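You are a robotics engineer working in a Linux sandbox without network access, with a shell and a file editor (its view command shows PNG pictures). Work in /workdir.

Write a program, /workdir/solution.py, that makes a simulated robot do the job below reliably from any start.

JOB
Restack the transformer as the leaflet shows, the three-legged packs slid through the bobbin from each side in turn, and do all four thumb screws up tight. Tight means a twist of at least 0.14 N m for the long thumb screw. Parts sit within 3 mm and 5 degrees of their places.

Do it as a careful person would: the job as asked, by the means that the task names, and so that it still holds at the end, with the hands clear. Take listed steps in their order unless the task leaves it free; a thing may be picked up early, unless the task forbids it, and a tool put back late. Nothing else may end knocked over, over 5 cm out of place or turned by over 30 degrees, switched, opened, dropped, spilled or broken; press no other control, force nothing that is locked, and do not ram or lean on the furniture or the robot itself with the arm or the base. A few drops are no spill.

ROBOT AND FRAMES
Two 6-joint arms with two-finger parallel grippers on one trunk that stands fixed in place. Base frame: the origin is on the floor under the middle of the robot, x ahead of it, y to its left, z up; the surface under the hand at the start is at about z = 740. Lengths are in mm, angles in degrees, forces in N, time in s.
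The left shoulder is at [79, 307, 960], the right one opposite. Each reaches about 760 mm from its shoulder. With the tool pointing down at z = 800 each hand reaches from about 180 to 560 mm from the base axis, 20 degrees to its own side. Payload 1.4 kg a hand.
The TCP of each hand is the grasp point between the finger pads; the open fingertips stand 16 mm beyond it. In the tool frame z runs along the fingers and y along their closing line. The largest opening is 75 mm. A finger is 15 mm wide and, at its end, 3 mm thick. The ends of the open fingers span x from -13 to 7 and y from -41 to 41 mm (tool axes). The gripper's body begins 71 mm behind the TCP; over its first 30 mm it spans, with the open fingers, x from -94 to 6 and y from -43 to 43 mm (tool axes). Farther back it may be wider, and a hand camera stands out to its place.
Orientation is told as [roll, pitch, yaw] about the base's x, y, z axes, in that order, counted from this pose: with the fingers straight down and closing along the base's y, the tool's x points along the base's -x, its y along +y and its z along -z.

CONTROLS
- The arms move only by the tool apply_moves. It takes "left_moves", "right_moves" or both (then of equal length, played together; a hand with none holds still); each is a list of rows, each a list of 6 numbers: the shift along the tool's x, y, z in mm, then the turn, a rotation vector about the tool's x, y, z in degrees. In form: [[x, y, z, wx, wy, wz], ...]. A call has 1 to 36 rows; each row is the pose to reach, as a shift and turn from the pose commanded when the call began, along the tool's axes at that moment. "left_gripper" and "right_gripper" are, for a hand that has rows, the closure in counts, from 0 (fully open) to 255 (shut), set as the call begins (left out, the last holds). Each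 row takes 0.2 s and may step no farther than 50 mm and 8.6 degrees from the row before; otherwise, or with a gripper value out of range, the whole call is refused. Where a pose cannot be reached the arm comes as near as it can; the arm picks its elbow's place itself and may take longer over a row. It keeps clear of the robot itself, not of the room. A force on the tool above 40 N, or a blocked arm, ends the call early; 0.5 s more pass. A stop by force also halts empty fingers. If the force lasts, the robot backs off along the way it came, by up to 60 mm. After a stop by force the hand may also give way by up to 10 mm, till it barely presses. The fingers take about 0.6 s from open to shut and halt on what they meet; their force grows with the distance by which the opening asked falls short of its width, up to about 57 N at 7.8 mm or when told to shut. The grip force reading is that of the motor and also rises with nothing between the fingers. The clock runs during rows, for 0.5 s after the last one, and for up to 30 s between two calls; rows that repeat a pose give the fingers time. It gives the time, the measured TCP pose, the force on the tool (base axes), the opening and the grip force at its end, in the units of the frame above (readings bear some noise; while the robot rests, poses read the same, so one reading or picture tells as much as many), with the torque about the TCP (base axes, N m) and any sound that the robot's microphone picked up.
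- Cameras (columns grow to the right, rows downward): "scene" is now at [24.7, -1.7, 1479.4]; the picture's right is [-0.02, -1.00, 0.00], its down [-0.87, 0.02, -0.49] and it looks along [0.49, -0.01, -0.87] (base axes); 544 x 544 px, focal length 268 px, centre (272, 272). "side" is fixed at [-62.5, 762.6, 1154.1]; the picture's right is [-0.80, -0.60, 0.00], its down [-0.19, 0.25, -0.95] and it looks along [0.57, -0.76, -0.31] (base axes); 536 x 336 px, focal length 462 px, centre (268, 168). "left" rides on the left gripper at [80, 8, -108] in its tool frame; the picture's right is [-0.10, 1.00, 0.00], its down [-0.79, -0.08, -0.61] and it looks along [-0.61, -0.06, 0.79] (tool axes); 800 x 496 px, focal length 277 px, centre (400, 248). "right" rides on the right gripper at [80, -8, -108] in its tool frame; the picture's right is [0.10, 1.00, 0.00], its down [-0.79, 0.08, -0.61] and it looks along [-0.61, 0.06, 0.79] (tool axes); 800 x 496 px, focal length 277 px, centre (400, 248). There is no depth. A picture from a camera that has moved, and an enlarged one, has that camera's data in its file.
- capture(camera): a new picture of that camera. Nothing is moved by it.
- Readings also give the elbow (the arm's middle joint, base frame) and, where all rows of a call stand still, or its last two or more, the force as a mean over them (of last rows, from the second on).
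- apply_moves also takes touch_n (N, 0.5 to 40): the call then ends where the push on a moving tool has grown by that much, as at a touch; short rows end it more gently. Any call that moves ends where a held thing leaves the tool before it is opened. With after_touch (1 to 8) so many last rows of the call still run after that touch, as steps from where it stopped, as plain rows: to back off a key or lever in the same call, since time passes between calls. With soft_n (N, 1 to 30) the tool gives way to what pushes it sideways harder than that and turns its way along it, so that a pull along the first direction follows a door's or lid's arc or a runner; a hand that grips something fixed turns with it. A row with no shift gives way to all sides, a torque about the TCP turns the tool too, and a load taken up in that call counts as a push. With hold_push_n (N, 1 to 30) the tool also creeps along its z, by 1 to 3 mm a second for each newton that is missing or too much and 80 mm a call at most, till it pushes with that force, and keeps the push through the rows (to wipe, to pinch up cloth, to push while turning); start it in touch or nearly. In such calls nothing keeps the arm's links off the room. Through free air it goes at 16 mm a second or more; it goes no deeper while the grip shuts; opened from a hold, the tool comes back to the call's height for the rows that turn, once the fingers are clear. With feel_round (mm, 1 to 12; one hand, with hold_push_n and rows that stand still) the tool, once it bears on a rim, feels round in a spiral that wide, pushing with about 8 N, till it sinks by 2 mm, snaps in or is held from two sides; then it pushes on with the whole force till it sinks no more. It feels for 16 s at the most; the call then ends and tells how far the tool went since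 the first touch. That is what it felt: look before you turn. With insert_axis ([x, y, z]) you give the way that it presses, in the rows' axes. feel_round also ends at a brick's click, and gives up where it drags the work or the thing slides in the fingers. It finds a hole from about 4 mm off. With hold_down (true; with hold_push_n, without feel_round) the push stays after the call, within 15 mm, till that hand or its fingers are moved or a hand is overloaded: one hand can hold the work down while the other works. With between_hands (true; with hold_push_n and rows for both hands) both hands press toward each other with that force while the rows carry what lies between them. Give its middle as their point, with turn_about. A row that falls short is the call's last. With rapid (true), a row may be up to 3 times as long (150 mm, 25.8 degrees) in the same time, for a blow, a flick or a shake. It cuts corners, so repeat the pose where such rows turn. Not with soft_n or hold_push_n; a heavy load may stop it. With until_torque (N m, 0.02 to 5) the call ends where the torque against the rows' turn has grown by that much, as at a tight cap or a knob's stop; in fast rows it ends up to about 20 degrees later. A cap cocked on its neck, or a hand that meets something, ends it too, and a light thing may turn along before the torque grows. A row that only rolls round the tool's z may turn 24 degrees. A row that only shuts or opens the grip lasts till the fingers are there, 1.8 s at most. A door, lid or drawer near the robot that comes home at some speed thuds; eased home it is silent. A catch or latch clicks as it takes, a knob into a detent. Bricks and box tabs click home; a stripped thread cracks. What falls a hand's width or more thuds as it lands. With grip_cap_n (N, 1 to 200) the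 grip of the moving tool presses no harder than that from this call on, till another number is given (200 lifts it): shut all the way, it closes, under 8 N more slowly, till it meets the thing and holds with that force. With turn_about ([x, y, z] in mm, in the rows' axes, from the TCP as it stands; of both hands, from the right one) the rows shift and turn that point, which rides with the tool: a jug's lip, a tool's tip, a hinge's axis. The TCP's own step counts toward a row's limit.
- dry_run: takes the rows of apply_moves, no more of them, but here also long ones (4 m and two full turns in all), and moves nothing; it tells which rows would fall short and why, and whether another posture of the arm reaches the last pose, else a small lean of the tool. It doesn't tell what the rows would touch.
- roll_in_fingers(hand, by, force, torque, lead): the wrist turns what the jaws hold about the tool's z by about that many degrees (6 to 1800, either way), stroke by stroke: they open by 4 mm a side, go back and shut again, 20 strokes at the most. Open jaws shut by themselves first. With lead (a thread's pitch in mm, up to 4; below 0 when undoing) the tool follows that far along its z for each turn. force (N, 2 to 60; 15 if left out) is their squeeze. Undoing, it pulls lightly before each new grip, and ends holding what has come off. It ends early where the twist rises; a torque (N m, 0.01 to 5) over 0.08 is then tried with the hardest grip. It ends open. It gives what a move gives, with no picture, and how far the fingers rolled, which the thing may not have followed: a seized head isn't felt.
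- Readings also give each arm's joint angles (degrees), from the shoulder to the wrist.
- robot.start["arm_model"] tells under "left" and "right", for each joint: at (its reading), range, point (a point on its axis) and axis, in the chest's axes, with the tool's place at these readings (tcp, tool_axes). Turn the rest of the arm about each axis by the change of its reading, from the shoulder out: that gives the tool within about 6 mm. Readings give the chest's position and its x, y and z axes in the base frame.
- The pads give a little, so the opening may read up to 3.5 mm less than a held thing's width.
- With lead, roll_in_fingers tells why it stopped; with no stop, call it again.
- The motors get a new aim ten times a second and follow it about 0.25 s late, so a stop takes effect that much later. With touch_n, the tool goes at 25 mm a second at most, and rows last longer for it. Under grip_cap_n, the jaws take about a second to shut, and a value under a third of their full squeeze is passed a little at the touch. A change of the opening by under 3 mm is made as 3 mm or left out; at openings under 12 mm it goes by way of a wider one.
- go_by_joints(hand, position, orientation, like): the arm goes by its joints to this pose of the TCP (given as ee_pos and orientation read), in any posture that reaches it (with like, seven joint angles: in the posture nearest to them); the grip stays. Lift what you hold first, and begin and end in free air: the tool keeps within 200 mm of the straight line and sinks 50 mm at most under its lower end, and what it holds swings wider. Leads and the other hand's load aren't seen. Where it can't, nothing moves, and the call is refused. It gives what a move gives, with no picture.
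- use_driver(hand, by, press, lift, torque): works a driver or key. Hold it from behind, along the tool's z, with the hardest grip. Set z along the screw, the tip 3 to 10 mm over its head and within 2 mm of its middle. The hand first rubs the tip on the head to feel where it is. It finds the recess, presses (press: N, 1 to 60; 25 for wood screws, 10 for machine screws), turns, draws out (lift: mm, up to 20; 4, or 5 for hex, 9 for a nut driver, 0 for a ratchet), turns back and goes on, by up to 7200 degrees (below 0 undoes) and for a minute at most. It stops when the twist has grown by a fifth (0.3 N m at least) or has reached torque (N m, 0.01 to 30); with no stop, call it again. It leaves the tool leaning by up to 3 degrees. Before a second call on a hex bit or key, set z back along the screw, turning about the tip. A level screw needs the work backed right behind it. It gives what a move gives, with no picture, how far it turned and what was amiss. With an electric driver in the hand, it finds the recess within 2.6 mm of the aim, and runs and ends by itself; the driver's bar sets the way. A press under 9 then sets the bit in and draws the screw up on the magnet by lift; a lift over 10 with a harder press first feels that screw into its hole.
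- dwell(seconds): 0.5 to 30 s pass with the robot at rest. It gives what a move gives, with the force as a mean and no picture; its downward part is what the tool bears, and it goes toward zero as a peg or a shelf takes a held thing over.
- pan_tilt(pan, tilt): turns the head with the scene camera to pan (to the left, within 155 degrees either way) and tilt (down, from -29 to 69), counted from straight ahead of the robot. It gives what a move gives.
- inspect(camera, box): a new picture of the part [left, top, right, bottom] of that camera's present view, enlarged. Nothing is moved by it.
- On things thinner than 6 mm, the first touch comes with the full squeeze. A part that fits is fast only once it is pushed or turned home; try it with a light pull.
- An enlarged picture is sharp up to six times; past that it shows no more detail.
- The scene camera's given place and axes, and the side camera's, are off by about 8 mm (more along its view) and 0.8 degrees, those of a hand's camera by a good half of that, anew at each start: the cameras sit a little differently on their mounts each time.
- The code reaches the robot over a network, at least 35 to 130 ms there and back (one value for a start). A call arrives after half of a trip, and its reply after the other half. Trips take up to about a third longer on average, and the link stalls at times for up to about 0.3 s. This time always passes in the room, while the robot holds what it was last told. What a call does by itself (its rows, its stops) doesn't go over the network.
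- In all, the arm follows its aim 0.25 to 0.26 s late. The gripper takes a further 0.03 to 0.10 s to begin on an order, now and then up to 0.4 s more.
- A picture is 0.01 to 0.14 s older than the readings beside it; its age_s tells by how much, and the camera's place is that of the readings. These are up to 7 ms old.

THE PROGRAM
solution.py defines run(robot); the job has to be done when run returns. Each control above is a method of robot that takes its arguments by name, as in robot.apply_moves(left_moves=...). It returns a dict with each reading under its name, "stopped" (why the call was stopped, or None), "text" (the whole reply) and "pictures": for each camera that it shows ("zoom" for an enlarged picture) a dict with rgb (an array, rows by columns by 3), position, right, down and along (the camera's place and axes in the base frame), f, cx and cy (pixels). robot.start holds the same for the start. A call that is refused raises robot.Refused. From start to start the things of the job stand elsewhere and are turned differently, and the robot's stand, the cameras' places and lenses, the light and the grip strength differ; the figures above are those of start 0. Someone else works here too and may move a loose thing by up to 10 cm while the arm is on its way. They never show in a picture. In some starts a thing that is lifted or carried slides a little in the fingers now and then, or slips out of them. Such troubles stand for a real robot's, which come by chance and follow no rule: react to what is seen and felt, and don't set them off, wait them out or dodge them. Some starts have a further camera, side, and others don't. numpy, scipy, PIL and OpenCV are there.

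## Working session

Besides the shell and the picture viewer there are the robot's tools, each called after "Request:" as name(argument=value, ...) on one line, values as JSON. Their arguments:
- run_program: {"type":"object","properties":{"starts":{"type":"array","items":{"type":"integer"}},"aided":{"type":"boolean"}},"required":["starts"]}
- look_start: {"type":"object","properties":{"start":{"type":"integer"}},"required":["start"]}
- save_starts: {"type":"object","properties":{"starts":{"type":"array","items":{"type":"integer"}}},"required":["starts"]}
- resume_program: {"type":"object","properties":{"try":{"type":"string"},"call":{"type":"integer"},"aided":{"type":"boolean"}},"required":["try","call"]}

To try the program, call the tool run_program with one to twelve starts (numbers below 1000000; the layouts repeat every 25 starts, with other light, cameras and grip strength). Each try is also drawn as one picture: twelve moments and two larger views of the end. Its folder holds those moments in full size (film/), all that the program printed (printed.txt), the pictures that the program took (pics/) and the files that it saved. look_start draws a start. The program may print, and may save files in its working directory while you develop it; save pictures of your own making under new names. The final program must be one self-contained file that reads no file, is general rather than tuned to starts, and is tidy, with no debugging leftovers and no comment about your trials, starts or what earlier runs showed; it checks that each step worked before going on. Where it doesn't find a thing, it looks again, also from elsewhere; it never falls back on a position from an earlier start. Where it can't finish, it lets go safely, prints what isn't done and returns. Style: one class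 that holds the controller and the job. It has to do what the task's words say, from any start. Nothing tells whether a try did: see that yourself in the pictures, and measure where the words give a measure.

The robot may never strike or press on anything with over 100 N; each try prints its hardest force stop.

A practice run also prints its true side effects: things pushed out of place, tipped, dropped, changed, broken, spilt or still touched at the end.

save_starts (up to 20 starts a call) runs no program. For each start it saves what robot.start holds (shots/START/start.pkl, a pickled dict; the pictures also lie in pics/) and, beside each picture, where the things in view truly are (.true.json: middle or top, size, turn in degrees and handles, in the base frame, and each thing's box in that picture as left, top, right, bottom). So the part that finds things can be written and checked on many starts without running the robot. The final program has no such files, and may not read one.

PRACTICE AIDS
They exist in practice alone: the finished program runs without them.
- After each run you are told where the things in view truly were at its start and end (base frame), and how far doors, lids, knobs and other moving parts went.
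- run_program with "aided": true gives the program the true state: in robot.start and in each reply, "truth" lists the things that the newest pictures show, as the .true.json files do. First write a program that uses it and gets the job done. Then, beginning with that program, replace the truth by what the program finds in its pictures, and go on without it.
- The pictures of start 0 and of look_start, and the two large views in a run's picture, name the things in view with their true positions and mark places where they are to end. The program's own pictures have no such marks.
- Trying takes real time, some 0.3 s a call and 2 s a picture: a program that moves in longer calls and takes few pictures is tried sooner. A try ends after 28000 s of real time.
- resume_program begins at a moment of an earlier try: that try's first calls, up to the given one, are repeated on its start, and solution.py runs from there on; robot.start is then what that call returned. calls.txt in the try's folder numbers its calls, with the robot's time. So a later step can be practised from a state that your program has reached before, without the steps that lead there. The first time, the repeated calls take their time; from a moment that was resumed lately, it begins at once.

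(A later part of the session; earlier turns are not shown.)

```bash
cd /workdir && cat src/job3.py src/devtail.py exp/m2.py exp/m1.py build.sh off.py && cat src/parts.py
```

```text
    # ------------------------------------------------------------ squaring the stack
    def square_stack(self):
        """Presses the packs from both sides till their faces are flush with the frame's."""
        options = []
        for hand in SIDE:
            world = self.surroundings()
            for pitch in range(-40, 1, 8):
                R = tool(0, pitch)[:3, :3]
                T = pose(R, [0, 0, -4 - ((FINGERTIP - PAD) @ R.T)[:, 2].min()] - R @ PAD)
                q = self.joints_for(hand, np.array([T, lifted(T, 55)]))
                if reserve(q).min() > 4 and self.room_at(hand, hand_bulk(70), T, world, 6) > 2:
                    options.append((strain(q).sum() + abs(pitch) / 40, hand, T))
        _, hand, T = min(options, key=lambda option: option[0])
        log('SQUARE', hand, self.joints_for(hand, T).round(), twist(T, ORIGIN))  #D
        self.park(OTHER[hand])
        self.travel(hand, lifted(T, 55))
        self.jaws(hand, 70)
        self.sight_work(hand, 8)
        self.approach(hand, lifted(T, 40), (0, 0, 6), 1.5, tries=2)
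        self.sight_work(hand, 3)
        self.approach(hand, T, (0, 0, 6), 0.7, tries=3)
        width = self.jaws(hand, 0, 8, grip_cap_n=25)
        log('  squeezed', width, self.reply[hand + "_grip_force"], truths([0, 0, 16], 36))  #D
        self.jaws(hand, 70, 3)
        self.glide(hand, lifted(T, 55), step=10)
        view = self.sight_work(hand, 5)
        for thing in self.things:
            if thing["placed"]:
                self.measure_placed(thing, view)

    # ------------------------------------------------------------ doing up the screws
    def measure_screw(self, thing, view, heights):
        """Measures how high, and how upright, a screw stands in its hole."""
        view = crop(view, thing["T"][:3, 3], 70, self.known_solids(thing))
        starts = [pose(None, (*thing["goal"][:2, 3], z)) for z in np.arange(heights[0], heights[1] + 0.1, 1.5)]
        fit = max((refine(SCREW, T, [view], (0.5, 0.5, 3, 1, 1, 0.1), None, (1.5, 1, 0.6, 0.4, 0.3)) for T in starts), key=lambda item: item["match"])
        log('  screw', round(fit["match"], 2), fit["count"], twist(fit["T"], pose(None, (*thing["goal"][:2, 3], 0)))[:5], truths(fit["T"][:3, 3] - [0, 0, 27], 14))  #D
        if fit["match"] > 0.4:
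            thing["T"] = fit["T"]

    def head_grip(self, head, yaw, pitch):
        """The tool's pose with the pads on a standing screw's head."""
        R = tool(yaw, pitch)[:3, :3]
        return pose(R, head + [0, 0, -4 - ((FINGERTIP - PAD) @ R.T)[:, 2].min()] - R @ PAD)

    def plan_strokes(self, thing):
        """The hand, its lean and the headings between which it can turn the screw."""
        world, best = self.surroundings(without=thing), None
        head, yaws = np.r_[thing["goal"][:2, 3], SEATED_Z], np.arange(170, -171, -5.0)
        for hand in SIDE:
            for pitch in (-15, -24, -33, -42):
                poses = np.array([self.head_grip(head, yaw, pitch) for yaw in yaws])
                able = np.minimum(reserve(self.joints_for(hand, poses)), reserve(self.joints_for(hand, lifted(poses, 14)))) > 7
                run = []
                for yaw, T, ok in zip(yaws, poses, able):
                    run = run + [yaw] if ok and self.room_at(hand, hand_bulk(28), T, world, 4) > 1.5 else []
                    merit = len(run) * 5 + pitch
                    if len(run) > 6 and (best is None or merit > best[0]):
                        best = merit, hand, pitch, run
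        if best is None:
            raise RuntimeError("no hand can turn a screw")
        middle, half = np.mean(best[3]), min(best[3][0] - best[3][-1], 200) / 2
        return best[1], best[2], middle + half, middle - half

    def circle(self, hand, head, pitch, start, end, sink=0.0, step=7.5, still=0, **options):
        """Turns the hand about the screw's axis; tells whether it went all the way."""
        shares = np.linspace(0, 1, int(abs(end - start) / step) + 2)
        poses = [self.head_grip(head - [0, 0, sink * share], start + share * (end - start), pitch) for share in shares[1:]]
        return self.follow(hand, np.array([self.joints(hand)] * still + list(self.joints_for(hand, np.array(poses)))), **options)


# ---- development only
import time, pickle, traceback, os
np.set_printoptions(precision=2, suppress=True, linewidth=200)
_LOG = open('log.txt', 'w')
_T0 = time.time()
DEBUG_SCENE = True
_S = {'calls': 0, 'clock': 0.0, 'truth': {}, 'kept': 0}
def log(*a):
    print('[%4d c%4d t%4d cpu%4d]' % (time.time() - _T0, _S['calls'], _S['clock'], time.process_time()), *a, file=_LOG, flush=True)
def keep(job, view, tag, **extra):
    _S['kept'] += 1
    d = {k: v for k, v in view.items() if k != 'cache'}
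    d['rgb'] = cv2.imencode('.jpg', view['rgb'], [cv2.IMWRITE_JPEG_QUALITY, 96])[1]
    d.update(extra, tag=tag, call=_S['calls'], tools={h: job.tool_pose(h) for h in SIDE}, mounts={h: job.mount(h) for h in SIDE},
             things=[dict(_flat(t), T=job.pose_of(t)) for t in job.things], held=None if job.held is None else _flat(job.held), truth=_S.get('last_truth'), foot=_S.get('foot'),
             reply={k: v for k, v in job.reply.items() if k not in ('pictures', 'text', 'arm_model', 'truth')})
    with open('views.pkl', 'ab') as f:
        pickle.dump(d, f)
def trace(job, hand, T, attempt):
    with open('trace.txt', 'a') as f:
        print(_S['calls'], int(hand == 'left'), attempt, *np.r_[job.joints_for(hand, T), job.joints(hand), inverse(hand, job.command[hand]), twist(T, job.tool_pose(hand))].round(3), file=f)
def _flat(t):
    return dict(t, kind=[k is t['kind'] for k in KINDS].index(True))
class Counted:
    def __init__(self, robot):
        self._r, self.start, self.Refused = robot, robot.start, robot.Refused
        for t in robot.start.get('truth', []):
            if 'board' in t['name']:
                _S['foot'] = np.array([t['centre'][0] + 10, t['centre'][1], 774.0])
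    def __getattr__(self, name):
        f = getattr(self._r, name)
        def call(**k):
            _S['calls'] += 1
            r = f(**k)
            _S['clock'] = r.get('clock', _S['clock'])
            if r.get('truth'):
                _S['last_truth'] = r['truth']
            for line in r.get('text', '').split('\n'):
                if any(w in line.lower() for w in ('sound', 'heard', 'thud', 'click', 'crack')):
                    log('SOUND', line[:200])
            return r
        return call
def truths(near=None, radius=60):
    out = []
    for t in _S.get('last_truth') or []:
        p = np.array(t['centre']) - _S.get('foot', 0)
        if 'board' not in t['name'] and (near is None or np.linalg.norm(p - near) < radius):
            out.append('%s %s y%s t%s' % (t['name'][:7], p.round(1), t.get('yaw'), t.get('tilt')))
    return out
def checkpoint(job, name):
    d = {k: v for k, v in job.__dict__.items() if k not in ('robot', 'things', 'held', 'rails')}
    d['reply'] = {k: v for k, v in job.reply.items() if k not in ('pictures',)}
    d['lenses'] = {c: dict(v, rgb=v['rgb'].shape) for c, v in job.lenses.items()}
    d['things'] = [_flat(t) for t in job.things]
    d['held'] = None if job.held is None else [t is job.held for t in job.things].index(True)
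    d['rails'] = [([k['rails'] is m for k in KINDS].index(True), T) for m, T in job.rails]
    pickle.dump((d, dict(_S)), open('state_%04d_%s.pkl' % (_S['calls'], name), 'wb'))
    log('CHECKPOINT', name)
def restore(robot, path):
    d, s = pickle.load(open(path, 'rb'))
    job = Restacker.__new__(Restacker)
    job.__dict__.update(d)
    _S.update(s)
    job.robot = robot
    job.__dict__.setdefault('play', {h: 0.0 for h in SIDE})
    job.lenses = {c: dict(v, rgb=np.zeros(v['rgb'], np.uint8)) for c, v in d['lenses'].items()}
    job.things = [dict(t, kind=KINDS[t['kind']]) for t in d['things']]
    job.held = None if d['held'] is None else job.things[d['held']]
    job.rails = [(KINDS[k]['rails'], T) for k, T in d['rails']]
    return job
def run(robot):
    robot = Counted(robot)
    try:
        job = restore(robot, RESUME) if RESUME else Restacker(robot)
        main(job)
    except Exception:
        log(traceback.format_exc())
        print(traceback.format_exc()[-400:])
def main(job):
    if not RESUME:
        job.set_up()
        checkpoint(job, 'setup')
    steps = leaflet_steps()
    done = sum(t['placed'] for t in job.things)
    for k in range(done, UPTO):
        if k == 9 and not getattr(job, 'squared', False):
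            job.square_stack()
            job.squared = True
            checkpoint(job, 'square')
        job.do_step(steps[k])
        checkpoint(job, 'step%d' % k)
UPTO = 11
def main(job):
    job.set_up()
    for t in job.things: log(t['kind']['name'], twist(t['T'], ORIGIN))
    log(job.errors)
    checkpoint(job, 'setup')
#!/bin/bash
# usage: build.sh main_file [state.pkl]
cd /workdir
cat src/kin.py src/vis.py src/parts.py src/job.py $(ls src/job2.py src/job3.py 2>/dev/null) src/devtail.py $1 > solution.py
if [ -n "$2" ]; then echo "RESUME = '$(realpath $2)'" >> solution.py; else echo "RESUME = None" >> solution.py; fi
python3 -m py_compile solution.py && python3 -m pyflakes solution.py 2>/dev/null
true
# offline helper: loads the built program's definitions and a saved state
import os,sys
os.chdir('/workdir/tmp')
exec(open('/workdir/dev.py').read())
for _f in ('job','job2','job3'):
    pass
exec(compile(''.join(open(f'/workdir/src/{f}.py').read() for f in ('job','job2','job3','devtail') if os.path.exists(f'/workdir/src/{f}.py')),'jobs','exec'))
_LOG=sys.stdout
def keep(*a,**k): pass
def trace(*a,**k): pass
def state(run,name):
    return restore(None,glob.glob(f'/workdir/runs/{run}/state_*{name}.pkl')[0])


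# ---------------------------------------------------------------- the parts (mm; the work's origin is the top middle of the brass frame)
TABLE_Z, BOARD_Z, PLATE_Z, TABLE_EDGE_X, LEAFLET_X = -34.0, -22.0, -10.0, -205.0, 198.0
BOARD, PLATE, RACK = (-165, 144.5, -390, 390), (-49.8, 49.8, -69.8, 69.8), (95.3, 121.3, -304.3, -135.6)
HOLE_X, HOLE_Y, LAYER, STACK_Z, RAIL_HEIGHT = 27.5, 22.0, 8.0, 32.0, 7.0
HEAD_WIDTH, SEATED_Z, RELEASE_Z, LEAD = 18.0, 54.0, 76.0, 0.7
LEVEL, HALF_TURNS = np.eye(3), [pose(turn(axis, angle)) for axis, angle in (("z", 0), ("z", 180), ("x", 180), ("y", 180))]


def foot_shape():
    edges = [prism(rect(-32.95, 32.95, -27.42, 27.42), PLATE_Z, 0), prism(rect(-22.1, 22.1, -16.8, 16.8)[::-1], PLATE_Z, 0, upright=0),
             prism(rect(-49.6, 49.6, -69.6, 69.6), -19.4, -10.8, -1, -0.3, 0, 3)]
    edges += [ring(sx * HOLE_X, sy * HOLE_Y, 0, 2.25) for sx in (1, -1) for sy in (1, -1)]
    walls = [rect(-33, -22.1, -27.45, 27.45), rect(22.1, 33, -27.45, 27.45), rect(-33, 33, 16.8, 27.45), rect(-33, 33, -27.45, -16.8)]
    plate = solid([(x, y, z) for grow, z in ((-2, PLATE_Z), (0, PLATE_Z - 2), (0, BOARD_Z + 3)) for x, y in rect(-49.6 - grow, 49.6 + grow, -69.6 - grow, 69.6 + grow)])
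    return shape(edges, [block(w, PLATE_Z, 0) for w in walls] + [plate])


def board_shape():
    edges = [prism(rect(*BOARD), TABLE_Z, BOARD_Z, 1, 0.2, 0, 5), prism(rect(*RACK), BOARD_Z, 18.5, 1, 0.6, 1, 3)]
    return shape(edges, [block(rect(*BOARD), TABLE_Z, BOARD_Z), block(rect(*RACK), BOARD_Z, 18.5)])


def room_shape():
    """The table and the leaflet behind the board."""
    leaflet = [(LEAFLET_X + dx + 0.15 * h, y, TABLE_Z + h) for dx in (0, 150) for y in (-300, 300) for h in (0, 380)]
    return shape([np.zeros((0, 13))], [block(rect(-260, 600, -1000, 1000), TABLE_Z - 60, TABLE_Z), solid(leaflet)])


def part(name, count, edges, solids, painted, rounds=(), **traits):
    """A loose part. Its grips are (site, closing axis, width, depths of the fingertips under the site, cost)."""
    defaults = {"rests": [LEVEL], "twins": HALF_TURNS, "period": 180, "weight_at": (0, 0, 0), "long_axis": None, "force": 200, "rails": None}
    return shape(edges, solids, rounds, name=name, count=count, painted=np.array([s[0] for s in painted]), **{**defaults, **traits})


def rails_shape(*outlines):
    """The wooden strips on which a pack is laid out, in the pack's frame."""
    return shape([prism(r, -11, -5, gap=4) for r in outlines], [block(r, -11, -5) for r in outlines])


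def e_shape():
    W, H, a, b, back, t = 32.92, 21.92, 22.15, 10.85, 11.13, 3.83
    outline = [(-W, -H), (-a, -H), (-a, back), (-b, back), (-b, 1.1 - H), (1.1 - b, -H), (b - 1.1, -H), (b, 1.1 - H), (b, back),
               (a, back), (a, -H), (W, -H), (W, H), (-W, H)]
    solids = [block(r, -t, t) for r in (rect(-W, W, back, H), rect(-W, -a, -H, H), rect(a, W, -H, H), rect(-b, b, -H, H))]
    return part("three-legged pack", 4, [prism(outline, -t, t), ring(HOLE_X, 16.5, t, 2.75), ring(-HOLE_X, 16.5, t, 2.75)], solids, solids,
                marks=[(x, y, 0) for x in (-27, 27) for y in (-20, 16)], colour="steel", size=50, twins=HALF_TURNS[::3], period=360, grips=[((0, 2, 0), (1, 0, 0), 66, (1.7,), 0)],
                rails=rails_shape(rect(-25, 25, 13, 20), rect(-25, 25, -11, -4)))


def i_shape():
    outline, t = rect(-32.9, 32.9, -5.23, 5.23), 3.83
    solids = [block(outline, -t, t)]
    return part("straight pack", 4, [prism(outline, -t, t), ring(HOLE_X, 0, t, 2.74), ring(-HOLE_X, 0, t, 2.74)], solids, solids,
                marks=[(x, 0, 0) for x in (-27, 27)], colour="steel", size=30, rests=[LEVEL, turn("x", 90), turn("x", -90)], long_axis=0, grips=[((0, 0, 0), (1, 0, 0), 66, (1.7,), 0)],
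                rails=rails_shape(rect(-17, 17, -4, 4)))


def bobbin_shape():
    W, H, L, t, a, b, w, h = 21.5, 26.95, 16.05, 1.2, 11.87, 17.28, 21.0, 26.5
    tape = prism([(w - 4, -h), (w, 4 - h), (w, h - 4), (w - 4, h), (4 - w, h), (-w, h - 4), (-w, 4 - h), (4 - w, -h)], -5.1, 5.1, 1, 1, 0)
    tape[:, 9:12] = tape[:, 6:9]
    edges = [prism(rect(-W, W, -H, H), L - t, L, 0.7, 0.7, 0), prism(rect(-W, W, -H, H), -L, t - L, 0.7, 0.7, 0),
             prism(rect(-a, a, -b, b)[::-1], -L, L, 1, 1, 0), tape]
    solids = [block(r, z0, z1) for z0, z1, X, Y in ((L - t, L, W, H), (-L, t - L, W, H), (-L, L, w - 2, h - 2))
              for r in (rect(-X, -a, -Y, Y), rect(a, X, -Y, Y), rect(-X, X, b, Y), rect(-X, X, -Y, -b))]
    upright = pose(turn("x", 90))
    grips = [((0, 0, 0), (0, 1, 0), 32, (-8,), 0), ((0, 0, 0), (1, 0, 0), 43, (-8,), 0.3), ((0, 0, 0), (0, 0, 1), 54, (-4,), 1)]
    return part("bobbin", 1, [moved_edges(upright, np.vstack(edges))], moved_solids(upright, solids), [block(rect(-w, w, -L, L), -h, h)],
                marks=[(x, y, z) for x in (-18, 18) for y in (-13, 13) for z in (-20, 20)], colour="coil", size=45, rests=[LEVEL, turn("x", 90), turn("y", 90)], grips=grips, force=20)


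def bracket_shape():
    plate, fin = rect(-32.9, 32.9, -4.95, 9.75), rect(-20.8, 20.8, 7.75, 9.75)
    edges = [prism(plate, 0, 2, 1, 0.7, 0), prism(fin, 2, 13.85, 1, 0, 1), ring(HOLE_X, 0, 2, 2.82), ring(-HOLE_X, 0, 2, 2.82),
             ring(HOLE_X, 0, 0, 2.82, -1), ring(-HOLE_X, 0, 0, 2.82, -1)]
    solids = [block(plate, 0, 2), block(fin, 0, 13.85)]
    grips = [((x, 8.75, 8), (0, 1, 0), 2, (3, 1), abs(x) / 30) for x in (0, 10, -10)] + [((0, 2.4, 1), (1, 0, 0), 66, (3.5, 1), 1)]
    return part("bracket", 2, edges, solids, solids, marks=[(x, 0, 0) for x in (-27, 27)], colour="brass", size=30, rests=[LEVEL, turn("x", -90), turn("x", 135)],
                twins=HALF_TURNS[:1], period=360, weight_at=(0, 4.5, 3.3), long_axis=0, grips=grips)


def screw_shape():
    head, collar, shank = block(circle(0, 0, 8.5), -6, 6), block(circle(0, 0, 3.9, 8), -20, -6), block(circle(0, 0, 1.9, 6), -60, -20)
    edges = [rim(5.9, 8.3, 1, 1, 24), rim(-5.9, 8.3, -1, 0.6, 24), rim(-19.9, 4, -1, 0.6, 10), line((0, 0, -60), (0, 0, -20), (0, 0, 0), (0, 0, 0))]
    grips = [((0, 0, 0), None, 18, (4.5, 2.5), 0), ((0, 0, -14.5), None, 8, (3, 1.5), 2.5), ((0, 0, -29), None, 4, (2,), 4)]
    return part("thumb screw", 4, edges, [head, collar, shank], [head], [(8.9, -5.3, 5.3, 1.0), (4.05, -20, -6, 1.0), (1.95, -57, -20, 0.8)],
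                marks=[(0, 0, -60), (0, 0, -42)], colour="steel", size=18, rests=[turn("y", 90)], twins=HALF_TURNS[:1], period=360, weight_at=(0, 0, -12), long_axis=2, grips=grips)


@lru_cache(maxsize=None)
def hand_shape(opening):
    """Fingers, gripper body, wrist and hand camera, in the tool's frame."""
    sections = ((16, -4.5, 0, 3), (-12, -31, 0.6, 7.8), (-36, -58, 2, 18), (-47, -94, 2.5, 23), (-62, -94, 3, 24))
    solids, edges = [], []
    for s in (1, -1):
        corners = [[(x, s * (opening / 2 + y), z) for x in (x0, 6.5) for y in (inner, outer)] for z, x0, inner, outer in sections]
        solids += [solid(a + b, 0) for a, b in zip(corners, corners[1:])]
        edges += [line(a, b, (0, 0, 0), (0, 0, 0), gap=4) for a, b in zip(corners[0], corners[1])]
    camera = [np.array([80, y, -108]) + a * np.array([-0.61, 0, 0.79]) + d * np.array([-0.79, 0, -0.61])
              for y in (-26, 26) for a in (5, -26) for d in (-24, 24)]
    solids += [block(rect(-97, 8, -45, 45), -104, -62, 0), block(rect(-82, -6, -38, 38), -200, -100, 0), solid(camera, 0),
               block(rect(-10, 75, -24, 24), -160, -128, 0)]
    return shape(edges, solids)


@lru_cache(maxsize=None)
def hand_bulk(opening):
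    return bulk([(hand_shape(opening), ORIGIN)])


def finger_outline(opening):
    """The outline of the fingers as their own camera sees it."""
    runs = (([(6, 3.04, 14), (6, 7.6, -11.95), (6, 23.58, -50.6)], 1.0, 1.5), ([(6, 0.8, 15.5), (6, 2.2, 15.5)], 2.0, 0.45),
            ([(-5.75, 0, 15), (-23.24, 0.34, -5), (-42.14, 1.76, -25)], 1.0, 2.2))
    edges = []
    for s in (1, -1):
        for points, weight, step in runs:
            points = [(x, s * (opening / 2 + y), z) for x, y, z in points]
            edges += [line(a, b, (1, 0, 0), (1, 0, 0), weight, step) for a, b in zip(points, points[1:])]
    return shape(edges, [])


def joined(items):
    """One model made of several at their poses."""
    return shape([moved_edges(T, model["edges"]) for model, T in items], [s for model, T in items for s in moved_solids(T, model["solids"])])


ORIGIN = np.eye(4)
PAD, FINGERTIP = np.array([0, 0, 12.5]), np.array([(6.2, 0, 15.7), (-4.2, 0, 15.7)])
FINGER_MARKS = np.array([(0, y, 14) for y in (-25, 25)] + [(0, 0, -30)], float)
SURE, LIKELY = 0.72, 0.5
FOOT, FIXTURE, ROOM = foot_shape(), board_shape(), room_shape()
LINK = shape([np.zeros((0, 13))], [block(circle(0, 0, 42, 8), -38, 38)])
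BOBBIN, E_PACK, I_PACK, BRACKET, SCREW = KINDS = bobbin_shape(), e_shape(), i_shape(), bracket_shape(), screw_shape()


def floor_height(points):
    height = np.full(np.shape(points)[:-1], TABLE_Z)
    for (x0, x1, y0, y1), z in ((BOARD, BOARD_Z), (PLATE, PLATE_Z)):
        height[(points[..., 0] > x0) & (points[..., 0] < x1) & (points[..., 1] > y0) & (points[..., 1] < y1)] = z
    return height


def height_over_floor(kind, T):
    points = move(T, kind["points"])
    return float((points[:, 2] - floor_height(points)).min())


def laid_down(kind, R, place):
    """The pose in which the part, turned by R, comes to rest with its origin over the place."""
    tilts = np.array([R])
    if kind["long_axis"] is not None:
        across = unit(np.cross([0, 0, 1], R[:, kind["long_axis"]]))
        tilts = Rot.from_rotvec(np.arange(-30, 31, 2.0)[:, None] * across, degrees=True).as_matrix() @ R
    points = kind["points"] @ tilts.transpose(0, 2, 1) + [place[0], place[1], 0]
    z = (floor_height(points) - points[..., 2]).max(1)
    best = np.argmin(z + tilts[:, 2] @ kind["weight_at"])
    return pose(tilts[best], (place[0], place[1], z[best]))


def right_way_up(kind, T):
    return max((T @ twin for twin in kind["twins"]), key=lambda twin: round(twin[2, 2], 3))


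def fit_part(kind, guesses, view, radius, spread, level=True, keep=3):
    """The best fit of a part near the guesses, with a score that also counts its colour."""
    best = {"score": 0.0, "match": 0.0, "count": 0}
    for T in search(kind, guesses, view, radius, level, keep=keep):
        fit = refine(kind, T, [view], spread)
        colour = colour_score(kind, fit["T"], view, scale_for(view, T[:3, 3], 0.6)[0], 0)
        fit["score"] = fit["match"] * fit["count"] / (fit["count"] + 8) + 0.3 * float(np.sum(colour))
        best = max(best, fit, key=lambda item: item["score"])
    return best


def find_parts(kind, view, known, count):
    """Fits of up to so many parts of a kind that the known solids don't explain, the best first."""
    middle = on_level(view, np.array(view["rgb"].shape[1::-1]) / 2, BOARD_Z)
    seeds = blobs(view, kind["colour"], kind["size"], middle, known)
    x, y, _ = on_level(view, seeds, TABLE_Z).T
    fits = []
    for uv in seeds[(x > TABLE_EDGE_X) & (x < LEAFLET_X + 60) & (np.abs(y) < 510) & (ray_of(view, seeds)[:, 2] < -0.2)][:2 * count + 3]:
        place, best = on_level(view, uv, BOARD_Z + 8), {"score": 0.0}
        part_view = crop(view, place, 100, known)
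        for rest in kind["rests"]:
            if best["score"] < SURE:
                rise = RAIL_HEIGHT if kind["rails"] and rest is LEVEL else 0.0
                place = on_level(view, uv, laid_down(kind, rest, place)[2, 3] + rise)
                guesses = [lifted(laid_down(kind, turn("z", yaw) @ rest, place), rise) for yaw in np.arange(0, kind["period"], 7.5)]
                fit = fit_part(kind, guesses, part_view, 0.4 * kind["size"] + 5, (8, 8, 5, 6, 6, 8))
                best = max(best, fit, key=lambda item: item["score"])
        fits.append(best)
        if sum(fit["score"] > SURE for fit in fits) > count:
            break
    found = []
    for fit in sorted(fits, key=lambda item: -item["score"]):
        if fit["score"] > LIKELY and TABLE_EDGE_X < fit["T"][0, 3] < LEAFLET_X - 12 and all(np.linalg.norm(fit["T"][:3, 3] - other["T"][:3, 3]) > 0.6 * kind["size"] for other in found):
            found.append(fit)
    return found[:count]


def way_out(T):
    """The steepest way up in the plane of the fingers, for tool poses."""
    y = T[..., :3, 1]
    up = [0, 0, 1] - y * y[..., 2:]
    return up / np.linalg.norm(up, axis=-1, keepdims=True)


def grip_options(kind, T):
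    """Ways to take the part that lies at T: the tool's poses, and for each the part's width and a cost."""
    poses, widths, costs = [], [], []
    for site, axis, width, depths, price in kind["grips"]:
        if axis is None:
            lines = [(turn(T[:3, 2], roll) @ unit(np.cross([0, 0, 1], T[:3, 2])), abs(roll) / 20) for roll in (0, 14, -14, 28, -28)]
        else:
            lines = [(T[:3, :3] @ axis, 0.0)]
        for closing, extra in lines:
            if abs(closing[2]) > 0.6:
                continue
            down = unit(closing * closing[2] - [0, 0, 1])
            for y in (closing, -closing):
                for pitch in range(-50, 31, 8):
                    R = np.array([np.cross(y, down), y, down]).T @ turn("y", pitch)
                    lowest = ((FINGERTIP - PAD) @ R.T @ down).max()
                    for k, depth in enumerate(depths):
                        poses.append(pose(R, move(T, site) - R @ PAD + (depth - lowest) * down))
                        widths.append(width)
                        costs.append(price + extra + 0.7 * k + ((pitch + 10) / 45) ** 2)
    return np.array(poses).reshape(-1, 4, 4), np.array(widths), np.array(costs)


def step_of(kind, goal, entry, outward=(0, 0, 0)):
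    """A part's move: to the entry beside its place, then straight to the goal; the camera is best on the outward side."""
    twins = [pose(turn("z", yaw)) for yaw in range(0, 360, 15)] if kind is SCREW else kind["twins"]
    poses = np.array([goal @ twin for twin in twins])
    return {"kind": kind, "poses": poses, "costs": np.zeros(len(poses)), "entry": np.array(entry, float), "outward": np.array(outward, float)}


def leaflet_steps():
    """The bobbin; four layers, each a straight pack and a three-legged one from the other side; the two brackets; the four screws."""
    steps = [step_of(BOBBIN, pose(None, (0, 0, 17)), (0, 0, 12.5))]
    for layer, side in enumerate((1, -1, 1, -1)):
        z, turned = LAYER * (layer + 0.5), turn("z", 90 + 90 * side)
        steps += [step_of(I_PACK, pose(None, (0, HOLE_Y * side, z)), (0, 5 * side, 5), (0, side, 0)),
                  step_of(E_PACK, pose(turned, (0, -5.5 * side, z)), (0, -35.3 * side, 1.2), (0, -side, 0))]
    for side in (1, -1):
        steps.append(step_of(BRACKET, pose(turn("z", 90 - 90 * side), (0, (HOLE_Y - 0.3) * side, STACK_Z)), (0, 4 * side, 5), (0, side, 0)))
    for x, y in ((1, -1), (-1, 1), (1, 1), (-1, -1)):
        steps.append(step_of(SCREW, pose(None, (x * HOLE_X, y * HOLE_Y, RELEASE_Z)), (0, 0, 21)))
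    return steps
```

```bash
cd /workdir && ./build.sh exp/m2.py runs/016_start0/state_0197_step4.pkl && tail -3 solution.py && cat src/vis.py
```

```text
        checkpoint(job, 'step%d' % k)
UPTO = 11
RESUME = '/workdir/runs/016_start0/state_0197_step4.pkl'


# ---------------------------------------------------------------- shapes
FACES = 16


def move(T, points):
    return np.asarray(points, float) @ T[:3, :3].T + T[:3, 3]


def rect(x0, x1, y0, y1):
    return [(x0, y0), (x1, y0), (x1, y1), (x0, y1)]


def circle(x, y, r, n=12):
    a = np.arange(n) * 2 * np.pi / n
    return np.c_[x + r * np.cos(a), y + r * np.sin(a)]


def solid(points, grow=-0.2):
    """Convex body round the points, as its corners and a fixed number of planes."""
    planes = np.unique(np.round(ConvexHull(points).equations, 5), axis=0)
    planes[:, 3] -= grow
    return np.asarray(points, float), np.resize(planes, (FACES, 4))


def block(outline, z0, z1, grow=-0.2):
    return solid([(x, y, z) for x, y in outline for z in (z0, z1)], grow)


def moved_solids(T, solids):
    return [(move(T, corners), planes @ inv(T)) for corners, planes in solids]


def line(a, b, n1, n2, weight=1.0, gap=2.0):
    """Samples along an edge: point, direction, the two faces' normals, weight (under zero if it shows only as an outline)."""
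    a, b = np.array(a, float), np.array(b, float)
    n = max(int(np.linalg.norm(b - a) / gap), 1)
    points = a + (b - a) * ((np.arange(n) + 0.5) / n)[:, None]
    return np.c_[points, np.tile(np.r_[unit(b - a), n1, n2, weight], (n, 1))]


def prism(outline, z0, z1, top=1.0, bottom=0.5, upright=0.5, gap=2.0):
    """Edge samples of an upright prism; a clockwise outline makes a hole."""
    P = np.array(outline, float)
    normals = [np.r_[unit([b[1] - a[1], a[0] - b[0]]), 0] for a, b in zip(P, np.roll(P, -1, 0))]
    rows = []
    for i, (a, b) in enumerate(zip(P, np.roll(P, -1, 0))):
        rows += [line([*a, z1], [*b, z1], normals[i], (0, 0, 1), top, gap),
                 line([*a, z0], [*b, z0], normals[i], (0, 0, -1), bottom, gap),
                 line([*a, z0], [*a, z1], normals[i], normals[i - 1], upright, gap)]
    rows = np.vstack(rows)
    return rows[rows[:, 12] != 0]


def ring(x, y, z, r, up=1.0, weight=1.0, n=12):
    """Edge samples of a bore's mouth in a level face."""
    P = circle(0, 0, 1, n)
    face = np.tile([0, 0, up], (n, 1))
    return np.c_[P * r + [x, y], np.full(n, z), -P[:, 1], P[:, 0], np.zeros(n), face, face, np.full(n, weight)]


def moved_edges(T, E):
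    R = T[:3, :3].T
    return np.c_[move(T, E[:, :3]), E[:, 3:6] @ R, E[:, 6:9] @ R, E[:, 9:12] @ R, E[:, 12]]


def rim(z, r, up, weight, n):
    """Edge samples round the end of a cylinder on the z axis."""
    E = ring(0, 0, z, r, up, weight, n)
    E[:, 9:12] = np.c_[E[:, :2] / r, np.zeros(n)]
    return E


def shape(edges, solids, rounds=(), **traits):
    """A model: edges and cylinders (radius, from, to, weight) to be seen, solids and points that take up room."""
    points = np.vstack([corners for corners, _ in solids] + [E[:, :3] for E in edges])
    points = points[np.unique(np.round(points / 2.5), axis=0, return_index=True)[1]]
    return {"edges": np.vstack(edges), "solids": list(solids), "rounds": list(rounds), "points": points, **traits}


def bulk(items):
    """Models at their poses, merged for clearance tests."""
    solids = [s for model, T in items for s in moved_solids(T, model["solids"])]
    return {"points": np.vstack([move(T, model["points"]) for model, T in items]), "planes": np.array([s[1] for s in solids]),
            "low": np.array([s[0].min(0) for s in solids]), "high": np.array([s[0].max(0) for s in solids])}


def gap(points, body, far):
    """A lower bound of the distance from the points to the body's solids, far at the most."""
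    near = ((points[:, None] > body["low"] - far) & (points[:, None] < body["high"] + far)).all(2)
    if not near.any():
        return far
    points, planes = points[near.any(1)], body["planes"][near.any(0)].reshape(-1, 4)
    return min(far, float((points @ planes[:, :3].T + planes[:, 3]).reshape(len(points), -1, FACES).max(2).min()))


def clearance(body, T, world, far=15.0):
    points = move(inv(T), world["points"])
    points = points[((points > body["low"].min(0) - far) & (points < body["high"].max(0) + far)).all(1)]
    return min(gap(points, body, far), gap(move(T, body["points"]), world, far))


def in_line(solids, eye, centre, radius):
    """The solids that may stand between the eye and a ball."""
    kept = []
    for item in solids:
        middle = item[0].mean(0)
        share = np.clip((middle - eye) @ (centre - eye) / ((centre - eye) @ (centre - eye)), 0, 1)
        if np.linalg.norm(eye + share * (centre - eye) - middle) < np.linalg.norm(item[0] - middle, axis=1).max() + radius * share:
            kept.append(item)
    return kept


def hidden(points, eye, solids):
    """Which points lie behind one of the solids, seen from the eye."""
    if not len(solids) or not len(points):
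        return np.zeros(len(points), bool)
    planes = np.concatenate([s[1] for s in solids])
    a = (points @ planes[:, :3].T + planes[:, 3]).reshape(len(points), -1, FACES)
    b = (planes[:, :3] @ eye + planes[:, 3]).reshape(1, -1, FACES) - a
    t = -a / np.where(np.abs(b) < 1e-9, 1e-9, b)
    enter = np.where(b < 0, t, 0).max(2)
    leave = np.where(b >= 0, t, 1).min(2)
    return (enter < leave).any(1)


def seen_edges(model, T, view):
    """The model's edge samples that the view should show, in the model's frame."""
    eye = move(inv(T), view["T"][:3, 3])
    E = [model["edges"]]
    for r, z0, z1, weight in model["rounds"]:
        far = max(np.hypot(eye[0], eye[1]), r + 1)
        for sign in (1, -1):
            a = np.arctan2(eye[1], eye[0]) + sign * np.arccos(r / far)
            x, y = r * np.cos(a), r * np.sin(a)
            E.append(line([x, y, z0], [x, y, z1], unit(eye), unit(eye), weight, 1.2))
    E = np.vstack(E)
    ray = eye - E[:, :3]
    ray /= np.linalg.norm(ray, axis=1)[:, None]
    facing = np.c_[(ray * E[:, 6:9]).sum(1), (ray * E[:, 9:12]).sum(1)]
    E = E[(facing.max(1) > 0.08) & ((E[:, 12] > 0) | (facing.min(1) < 0))]
    E[:, 12] = np.abs(E[:, 12])
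    uv, depth = project(view, move(T, E[:, :3]))
    h, w = view["rgb"].shape[:2]
    E = E[(depth > 20) & (uv[:, 0] > 3) & (uv[:, 0] < w - 4) & (uv[:, 1] > 3) & (uv[:, 1] < h - 4)]
    E = E[~hidden(E[:, :3], eye, model["solids"])]
    return E[~hidden(move(T, E[:, :3]), view["T"][:3, 3], view["cover"])]


# ---------------------------------------------------------------- pictures
def camera_pose(picture):
    U, _, V = np.linalg.svd(np.array([picture["right"], picture["down"], picture["along"]], float).T)
    return pose(U @ V, picture["position"])


def make_view(picture, T, cover=()):
    """A picture with its camera's pose and the solids that stand in its way."""
    rgb = np.ascontiguousarray(picture["rgb"][:, :, :3])
    return {"rgb": rgb, "f": picture["f"], "c": np.array([picture["cx"], picture["cy"]]) - 0.5, "T": T, "cover": list(cover),
            "cast": np.median(tints(rgb[::8, ::8]).reshape(-1, 3), axis=0), "cache": {}}


def tints(rgb):
    """Redness, blueness and brightness, as logarithms."""
    L = np.log(rgb.astype(np.float32) + 2)
    return np.stack([L[..., 0] - L[..., 1], L[..., 2] - L[..., 1], L[..., 1]], -1)


def crop(view, centre, radius, cover=()):
    """The part of the view round a ball, with more solids that may stand in its way."""
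    uv, depth = project(view, centre)
    half, size = radius * view["f"] / max(depth, 40), view["rgb"].shape[1::-1]
    low = np.clip(uv - half, 0, np.subtract(size, 16)).astype(int)
    high = np.clip(uv + half, low + 16, size).astype(int)
    part = dict(view, rgb=view["rgb"][low[1]:high[1], low[0]:high[0]], c=view["c"] - low, cache={})
    part["cover"] = in_line(view["cover"] + list(cover), view["T"][:3, 3], centre, radius)
    return part


def project(view, points):
    P = move(inv(view["T"]), points)
    return view["c"] + view["f"] * P[..., :2] / np.maximum(P[..., 2:], 1e-3), P[..., 2]


def ray_of(view, uv):
    uv = np.asarray(uv, float)
    return np.concatenate([(uv - view["c"]) / view["f"], np.ones_like(uv[..., :1])], -1) @ view["T"][:3, :3].T


def on_level(view, uv, z):
    ray, eye = ray_of(view, uv), view["T"][:3, 3]
    return eye + ray * (z - eye[2]) / ray[..., 2:]


def slopes(image, blur):
    """Colour gradients, relative to the brightness round about."""
    image = cv2.GaussianBlur(image.astype(np.float32), (0, 0), blur)
    level = cv2.GaussianBlur(image.mean(2), (0, 0), 4 * blur)[:, :, None] + 25
    return [cv2.Sobel(image, cv2.CV_32F, dx, 1 - dx) * (blur / 8) / level for dx in (1, 0)]


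def sample(image, uv):
    uv = uv.astype(np.float32)
    return cv2.remap(image, uv[..., 0], uv[..., 1], cv2.INTER_LINEAR, borderMode=cv2.BORDER_REPLICATE)


def strength(g):
    return g / (g + 0.04)


def edge_geometry(view, T, E):
    P = move(T, E[:, :3])
    uv, depth = project(view, P)
    along = project(view, P + 0.1 * E[:, 3:6] @ T[:3, :3].T)[0] - uv
    along /= np.linalg.norm(along, axis=1)[:, None] + 1e-9
    return P, uv, np.c_[-along[:, 1], along[:, 0]], depth


def edge_offsets(view, uv, normal, reach):
    """For each sample, how far along its normal the picture's edge lies (px), and how strong it is."""
    if "slopes" not in view["cache"]:
        view["cache"]["slopes"] = slopes(view["rgb"], 1.0)
    gx, gy = view["cache"]["slopes"]
    steps = np.arange(-int(reach) - 2, int(reach) + 3)
    at = uv[:, None] + steps[None, :, None] * normal[:, None]
    along = (normal[:, ::-1] * [1, -1])[:, None]
    across = sum(sample(gx, at + k * along) * normal[:, 0, None, None] + sample(gy, at + k * along) * normal[:, 1, None, None]
                 for k in (-1.5, 0, 1.5)) / 3
    g = np.linalg.norm(across, axis=2)
    peak = (g[:, 1:-1] >= g[:, :-2]) & (g[:, 1:-1] > g[:, 2:])
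    merit = peak * strength(g[:, 1:-1]) * np.exp(-0.5 * (steps[1:-1] / (0.7 * reach + 0.5)) ** 2)
    k, i = merit.argmax(1) + 1, np.arange(len(uv))
    a, b, c = g[i, k - 1], g[i, k], g[i, k + 1]
    offset = steps[k] + np.clip(0.5 * (a - c) / np.minimum(a - 2 * b + c, -1e-6), -0.5, 0.5)
    return offset, np.where(peak.any(1), np.clip((b - 0.006) / (b + 0.02), 0, 1), 0)


def twist(T, T0):
    """Shift (mm) and turn (degrees) from T0 to T, in the outer axes."""
    return np.r_[T[:3, 3] - T0[:3, 3], rotvec(T[:3, :3] @ T0[:3, :3].T)]


def twisted(T, d):
    return pose(from_rotvec(d[3:]) @ T[:3, :3], T[:3, 3] + d[:3])


def refine(model, T, views, spread, prior=None, reaches=(1.6, 1.0, 0.6, 0.4, 0.3)):
    """Fits the model's pose to the pictures' edges; spread is the prior's 6 deviations or its information matrix."""
    prior = T if prior is None else prior
    spread = np.asarray(spread, float)
    known = spread if spread.ndim == 2 else np.diag(1 / spread ** 2)
    info, match, count = known, 0.0, 0
    for step, reach in enumerate(reaches):
        if step in (0, 2):
            visible = [seen_edges(model, T, view) for view in views]
        rows = []
        for view, E in zip(views, visible):
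            if not len(E):
                continue
            P, uv, normal, depth = edge_geometry(view, T, E)
            scale = view["f"] / depth
            span = max(reach * np.median(scale), 1.5)
            offset, firm = edge_offsets(view, uv, normal, span)
            lateral = np.c_[normal, -((uv - view["c"]) * normal).sum(1) / view["f"]] @ view["T"][:3, :3].T
            J = np.c_[lateral, np.radians(np.cross(P - T[:3, 3], lateral))]
            rows.append(np.c_[J, offset / scale, firm, E[:, 12], np.maximum(0.4 * reach, 0.6 / scale)])
        if not rows:
            break
        rows = np.vstack(rows)
        J, miss, firm, weight, soft = rows[:, :6], rows[:, 6], rows[:, 7], rows[:, 8], rows[:, 9]
        d = np.zeros(6)
        for _ in range(4):
            near = 1 / (1 + ((miss - J @ d) / soft) ** 2) ** 2
            w = near * firm * weight / (2.5 * soft) ** 2
            info = known + J.T @ (J * w[:, None])
            d = np.linalg.solve(info, J.T @ (w * miss) - known @ twist(T, prior))
        T = twisted(T, d)
        match, count = float((np.sqrt(near) * firm * weight).sum() / weight.sum()), len(rows)
    return {"T": T, "match": match, "count": count, "info": info}


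def coarse_maps(view, scale):
    """The picture shrunk, as edge strengths in eight directions."""
    key = ("coarse", scale)
    if key not in view["cache"]:
        small = cv2.resize(view["rgb"], None, fx=scale, fy=scale, interpolation=cv2.INTER_AREA)
        gx, gy = slopes(small, 0.7)
        maps = []
        for a in np.arange(8) * np.pi / 8:
            across = np.linalg.norm(gx * np.float32(np.cos(a)) + gy * np.float32(np.sin(a)), axis=2)
            along = np.linalg.norm(gy * np.float32(np.cos(a)) - gx * np.float32(np.sin(a)), axis=2)
            maps.append(cv2.GaussianBlur(strength(np.maximum(across - 0.8 * along, 0)), (0, 0), 0.7))
        view["cache"][key] = maps
    return view["cache"][key]


def shifted_sum(maps, which, uv, weight, radius):
    """Weighted sum of map values at the points, for every shift within the radius."""
    h, w = maps[0].shape
    total = np.zeros((2 * radius + 1, 2 * radius + 1), np.float32)
    for k, (u, v), gain in zip(which, np.round(uv).astype(int).tolist(), weight.tolist()):
        u0, u1, v0, v1 = max(u - radius, 0), min(u + radius + 1, w), max(v - radius, 0), min(v + radius + 1, h)
        if u1 > u0 and v1 > v0:
            total[v0 - v + radius:v1 - v + radius, u0 - u + radius:u1 - u + radius] += gain * maps[k][v0:v1, u0:u1]
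    return total


def outline_mask(view, solids, scale=1.0):
    h, w = view["rgb"].shape[:2]
    mask = np.zeros((int(round(h * scale)), int(round(w * scale))), np.uint8)
    for corners, _ in solids:
        uv, depth = project(view, corners)
        if depth.min() > 5:
            cv2.fillConvexPoly(mask, cv2.convexHull(np.round(((uv + 0.5) * scale - 0.5) * 8).astype(np.int32)), 1, shift=3)
    return mask


def scale_for(view, point, grain):
    """The shrinking that leaves about grain mm a pixel at the point, and the pixels a mm that remain."""
    per_mm = view["f"] / max(project(view, point)[1], 40)
    scale = float(min(1.0, 2 ** (np.round(2 * np.log2(1 / (grain * per_mm))) / 2)))
    return scale, per_mm * scale


def colour_map(view, colour, scale):
    """How much each pixel looks like the colour, from 0 to 1, compared with the wood."""
    if (colour, scale) not in view["cache"]:
        small = cv2.GaussianBlur(cv2.resize(view["rgb"], None, fx=scale, fy=scale, interpolation=cv2.INTER_AREA), (0, 0), 0.8)
        red, blue, light = np.moveaxis(tints(small) - view["cast"], -1, 0)
        plain = np.clip((0.17 - red + blue) / 0.1, 0, 1)
        grey, dark = (blue - red - 0.08) / 0.16, (-light - 0.45) / 0.45
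        maps = {"blue": (blue - red - 0.5) / 0.25, "brass": (-blue - 0.12) / 0.15 * np.clip((0.28 - red) / 0.1, 0, 1),
                "coil": (red - blue - 0.35) / 0.2, "steel": np.maximum(grey, dark * plain) * (blue - red < 0.75)}
        view["cache"][colour, scale] = np.clip(maps[colour], 0, 1).astype(np.float32)
    return view["cache"][colour, scale]


def colour_score(model, T, view, scale, radius):
    """How well the model's colour fills its outline and ends there, for every shift within the radius."""
    corners, free = move(T, model["painted"]), 1 - outline_mask(view, view["cover"], scale)
    inside = outline_mask(view, [(c, None) for c in corners], scale)
    border = cv2.dilate(inside, np.ones((9, 9), np.uint8)) - cv2.dilate(inside, np.ones((3, 3), np.uint8))
    score = 0
    for mask, gain in ((inside * free, 1.0), (border * free, -0.6)):
        uv = np.argwhere(mask)[:, ::-1]
        uv = uv[::len(uv) // 60 + 1]
        score = score + shifted_sum([colour_map(view, model["colour"], scale)], [0] * len(uv), uv, np.full(len(uv), gain / (len(uv) + 3)), radius)
    return score


def search(model, guesses, view, radius, level=False, grain=0.6, keep=3):
    """Slides each guessed pose over the picture, by up to radius mm; gives the best poses."""
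    scale, per_mm = scale_for(view, guesses[0][:3, 3], grain)
    maps, r = coarse_maps(view, scale), int(radius * per_mm) + 1
    grid = np.arange(-r, r + 1) / r
    cost = 0.04 * (grid[:, None] ** 2 + grid[None, :] ** 2)
    found = []
    for T in guesses:
        E = seen_edges(model, T, view)
        if len(E) < 12:
            continue
        E = E[::len(E) // 200 + 1]
        _, uv, normal, _ = edge_geometry(view, T, E)
        which = np.round(np.arctan2(normal[:, 1], normal[:, 0]) * 8 / np.pi).astype(int) % 8
        score = shifted_sum(maps, which, (uv + 0.5) * scale - 0.5, E[:, 12] / (E[:, 12].sum() + 10), r) - cost
        if level and "colour" in model:
            score = score + 0.3 * colour_score(model, T, view, scale, r)
        for _ in range(2):
            v, u = np.unravel_index(score.argmax(), score.shape)
            centre, depth = project(view, T[:3, 3])
            at = centre + np.array([u - r, v - r]) / scale
            p = on_level(view, at, T[2, 3]) if level else view["T"][:3, 3] + ray_of(view, at) * depth
            found.append((float(score[v, u]), pose(T[:3, :3], p)))
            score[max(v - 3, 0):v + 4, max(u - 3, 0):u + 4] = -1
    return [T for _, T in sorted(found, key=lambda item: -item[0])[:keep]]


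def blobs(view, colour, size, point, known=()):
    """Pixels where patches of the colour, about size mm across, are densest, the densest first."""
    scale, per_mm = scale_for(view, point, 1.5)
    image = colour_map(view, colour, scale) * (1 - outline_mask(view, view["cover"] + list(known), scale))
    sigma = 0.3 * size * per_mm
    image = cv2.GaussianBlur(image, (0, 0), sigma) - 0.7 * cv2.GaussianBlur(image, (0, 0), 2.5 * sigma)
    peaks = np.argwhere((image >= cv2.dilate(image, np.ones((int(2 * sigma) | 1,) * 2, np.uint8))) & (image > 0.08))
    peaks = peaks[np.argsort(-image[tuple(peaks.T)])]
    return (peaks[:, ::-1] + 0.5) / scale - 0.5
```

Request:
resume_program(try="016_start0", call=197, aided=true)

```text
start 0: the program ran to its end; ended at 496 s after 200 calls; force stops 0; side effects: none; picture: runs/017_start0/film.png
truly, at the start (base frame, mm): wound bobbin middle [403.0, 68.0, 779.0], turned -15.0 degrees; straight core pack middle [415.0, 285.0, 763.0], turned -90.0 degrees; three-legged core pack middle [415.0, -135.0, 763.0], turned -90.0 degrees; straight core pack middle [415.0, -225.0, 763.0], turned -90.0 degrees; three-legged core pack middle [415.0, 195.0, 763.0], turned 90.0 degrees; straight core pack middle [520.0, 285.0, 763.0], turned -90.0 degrees; three-legged core pack middle [520.0, -135.0, 763.0], turned -90.0 degrees; straight core pack middle [520.0, -225.0, 763.0], turned -90.0 degrees; three-legged core pack middle [520.0, 195.0, 763.0], turned 90.0 degrees; clamp bracket middle [506.0, -349.0, 759.0], turned -158.0 degrees; clamp bracket middle [526.0, 440.0, 754.0], turned 172.0 degrees; long thumb screw middle [669.0, -81.0, 753.0], turned 0.0 degrees; long thumb screw middle [645.0, -159.0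, 758.0], turned -40.0 degrees; long thumb screw middle [659.0, -13.0, 754.0], turned -26.0 degrees; long thumb screw middle [588.0, -223.0, 758.0], turned -163.0 degrees; transformer parts board middle [500.0, 30.0, 766.0], turned -90.0 degrees
truly, at the end (base frame, mm): wound bobbin middle [510.0, 31.0, 791.0], turned 90.0 degrees; straight core pack middle [510.0, 54.0, 778.0], turned -90.0 degrees; three-legged core pack middle [510.0, 25.0, 778.0], turned -90.0 degrees; straight core pack middle [510.0, 6.0, 786.0], turned -89.0 degrees; three-legged core pack middle [510.0, 37.0, 786.0], turned 89.0 degrees; straight core pack middle [512.0, 56.0, 794.0], turned -91.0 degrees; three-legged core pack middle [510.0, 25.0, 794.0], turned -90.0 degrees; straight core pack middle [512.0, -21.0, 768.0], turned 94.0 degrees; three-legged core pack middle [510.0, 37.0, 802.0], turned 90.0 degrees; clamp bracket middle [506.0, -349.0, 759.0], turned -158.0 degrees; clamp bracket middle [526.0, 441.0, 754.0], turned 172.0 degrees; long thumb screw middle [669.0, -80.0, 753.0], turned 0.0 degrees; long thumb screw middle [645.0, -158.0, 758.0], turned -40.0 degrees; long thumb screw middle [659.0, -13.0, 754.0], turned -26.0 degrees; long thumb screw middle [588.0, -223.0, 758.0], turned -163.0 degrees; transformer foot middle [510.0, 31.0, 763.0], turned -90.0 degrees
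eback (most recent call last):
  File "solution.py", line 1689, in run
    main(job)
    ~~~~^^^^^
  File "solution.py", line 1701, in main
    job.square_stack()
    ~~~~~~~~~~~~~~~~^^
  File "solution.py", line 1556, in square_stack
    _, hand, T = min(options, key=lambda option: option[0])
                 ~~~^^^^^^^^^^^^^^^^^^^^^^^^^^^^^^^^^^^^^^^
ValueError: min() iterable argument is empty
```

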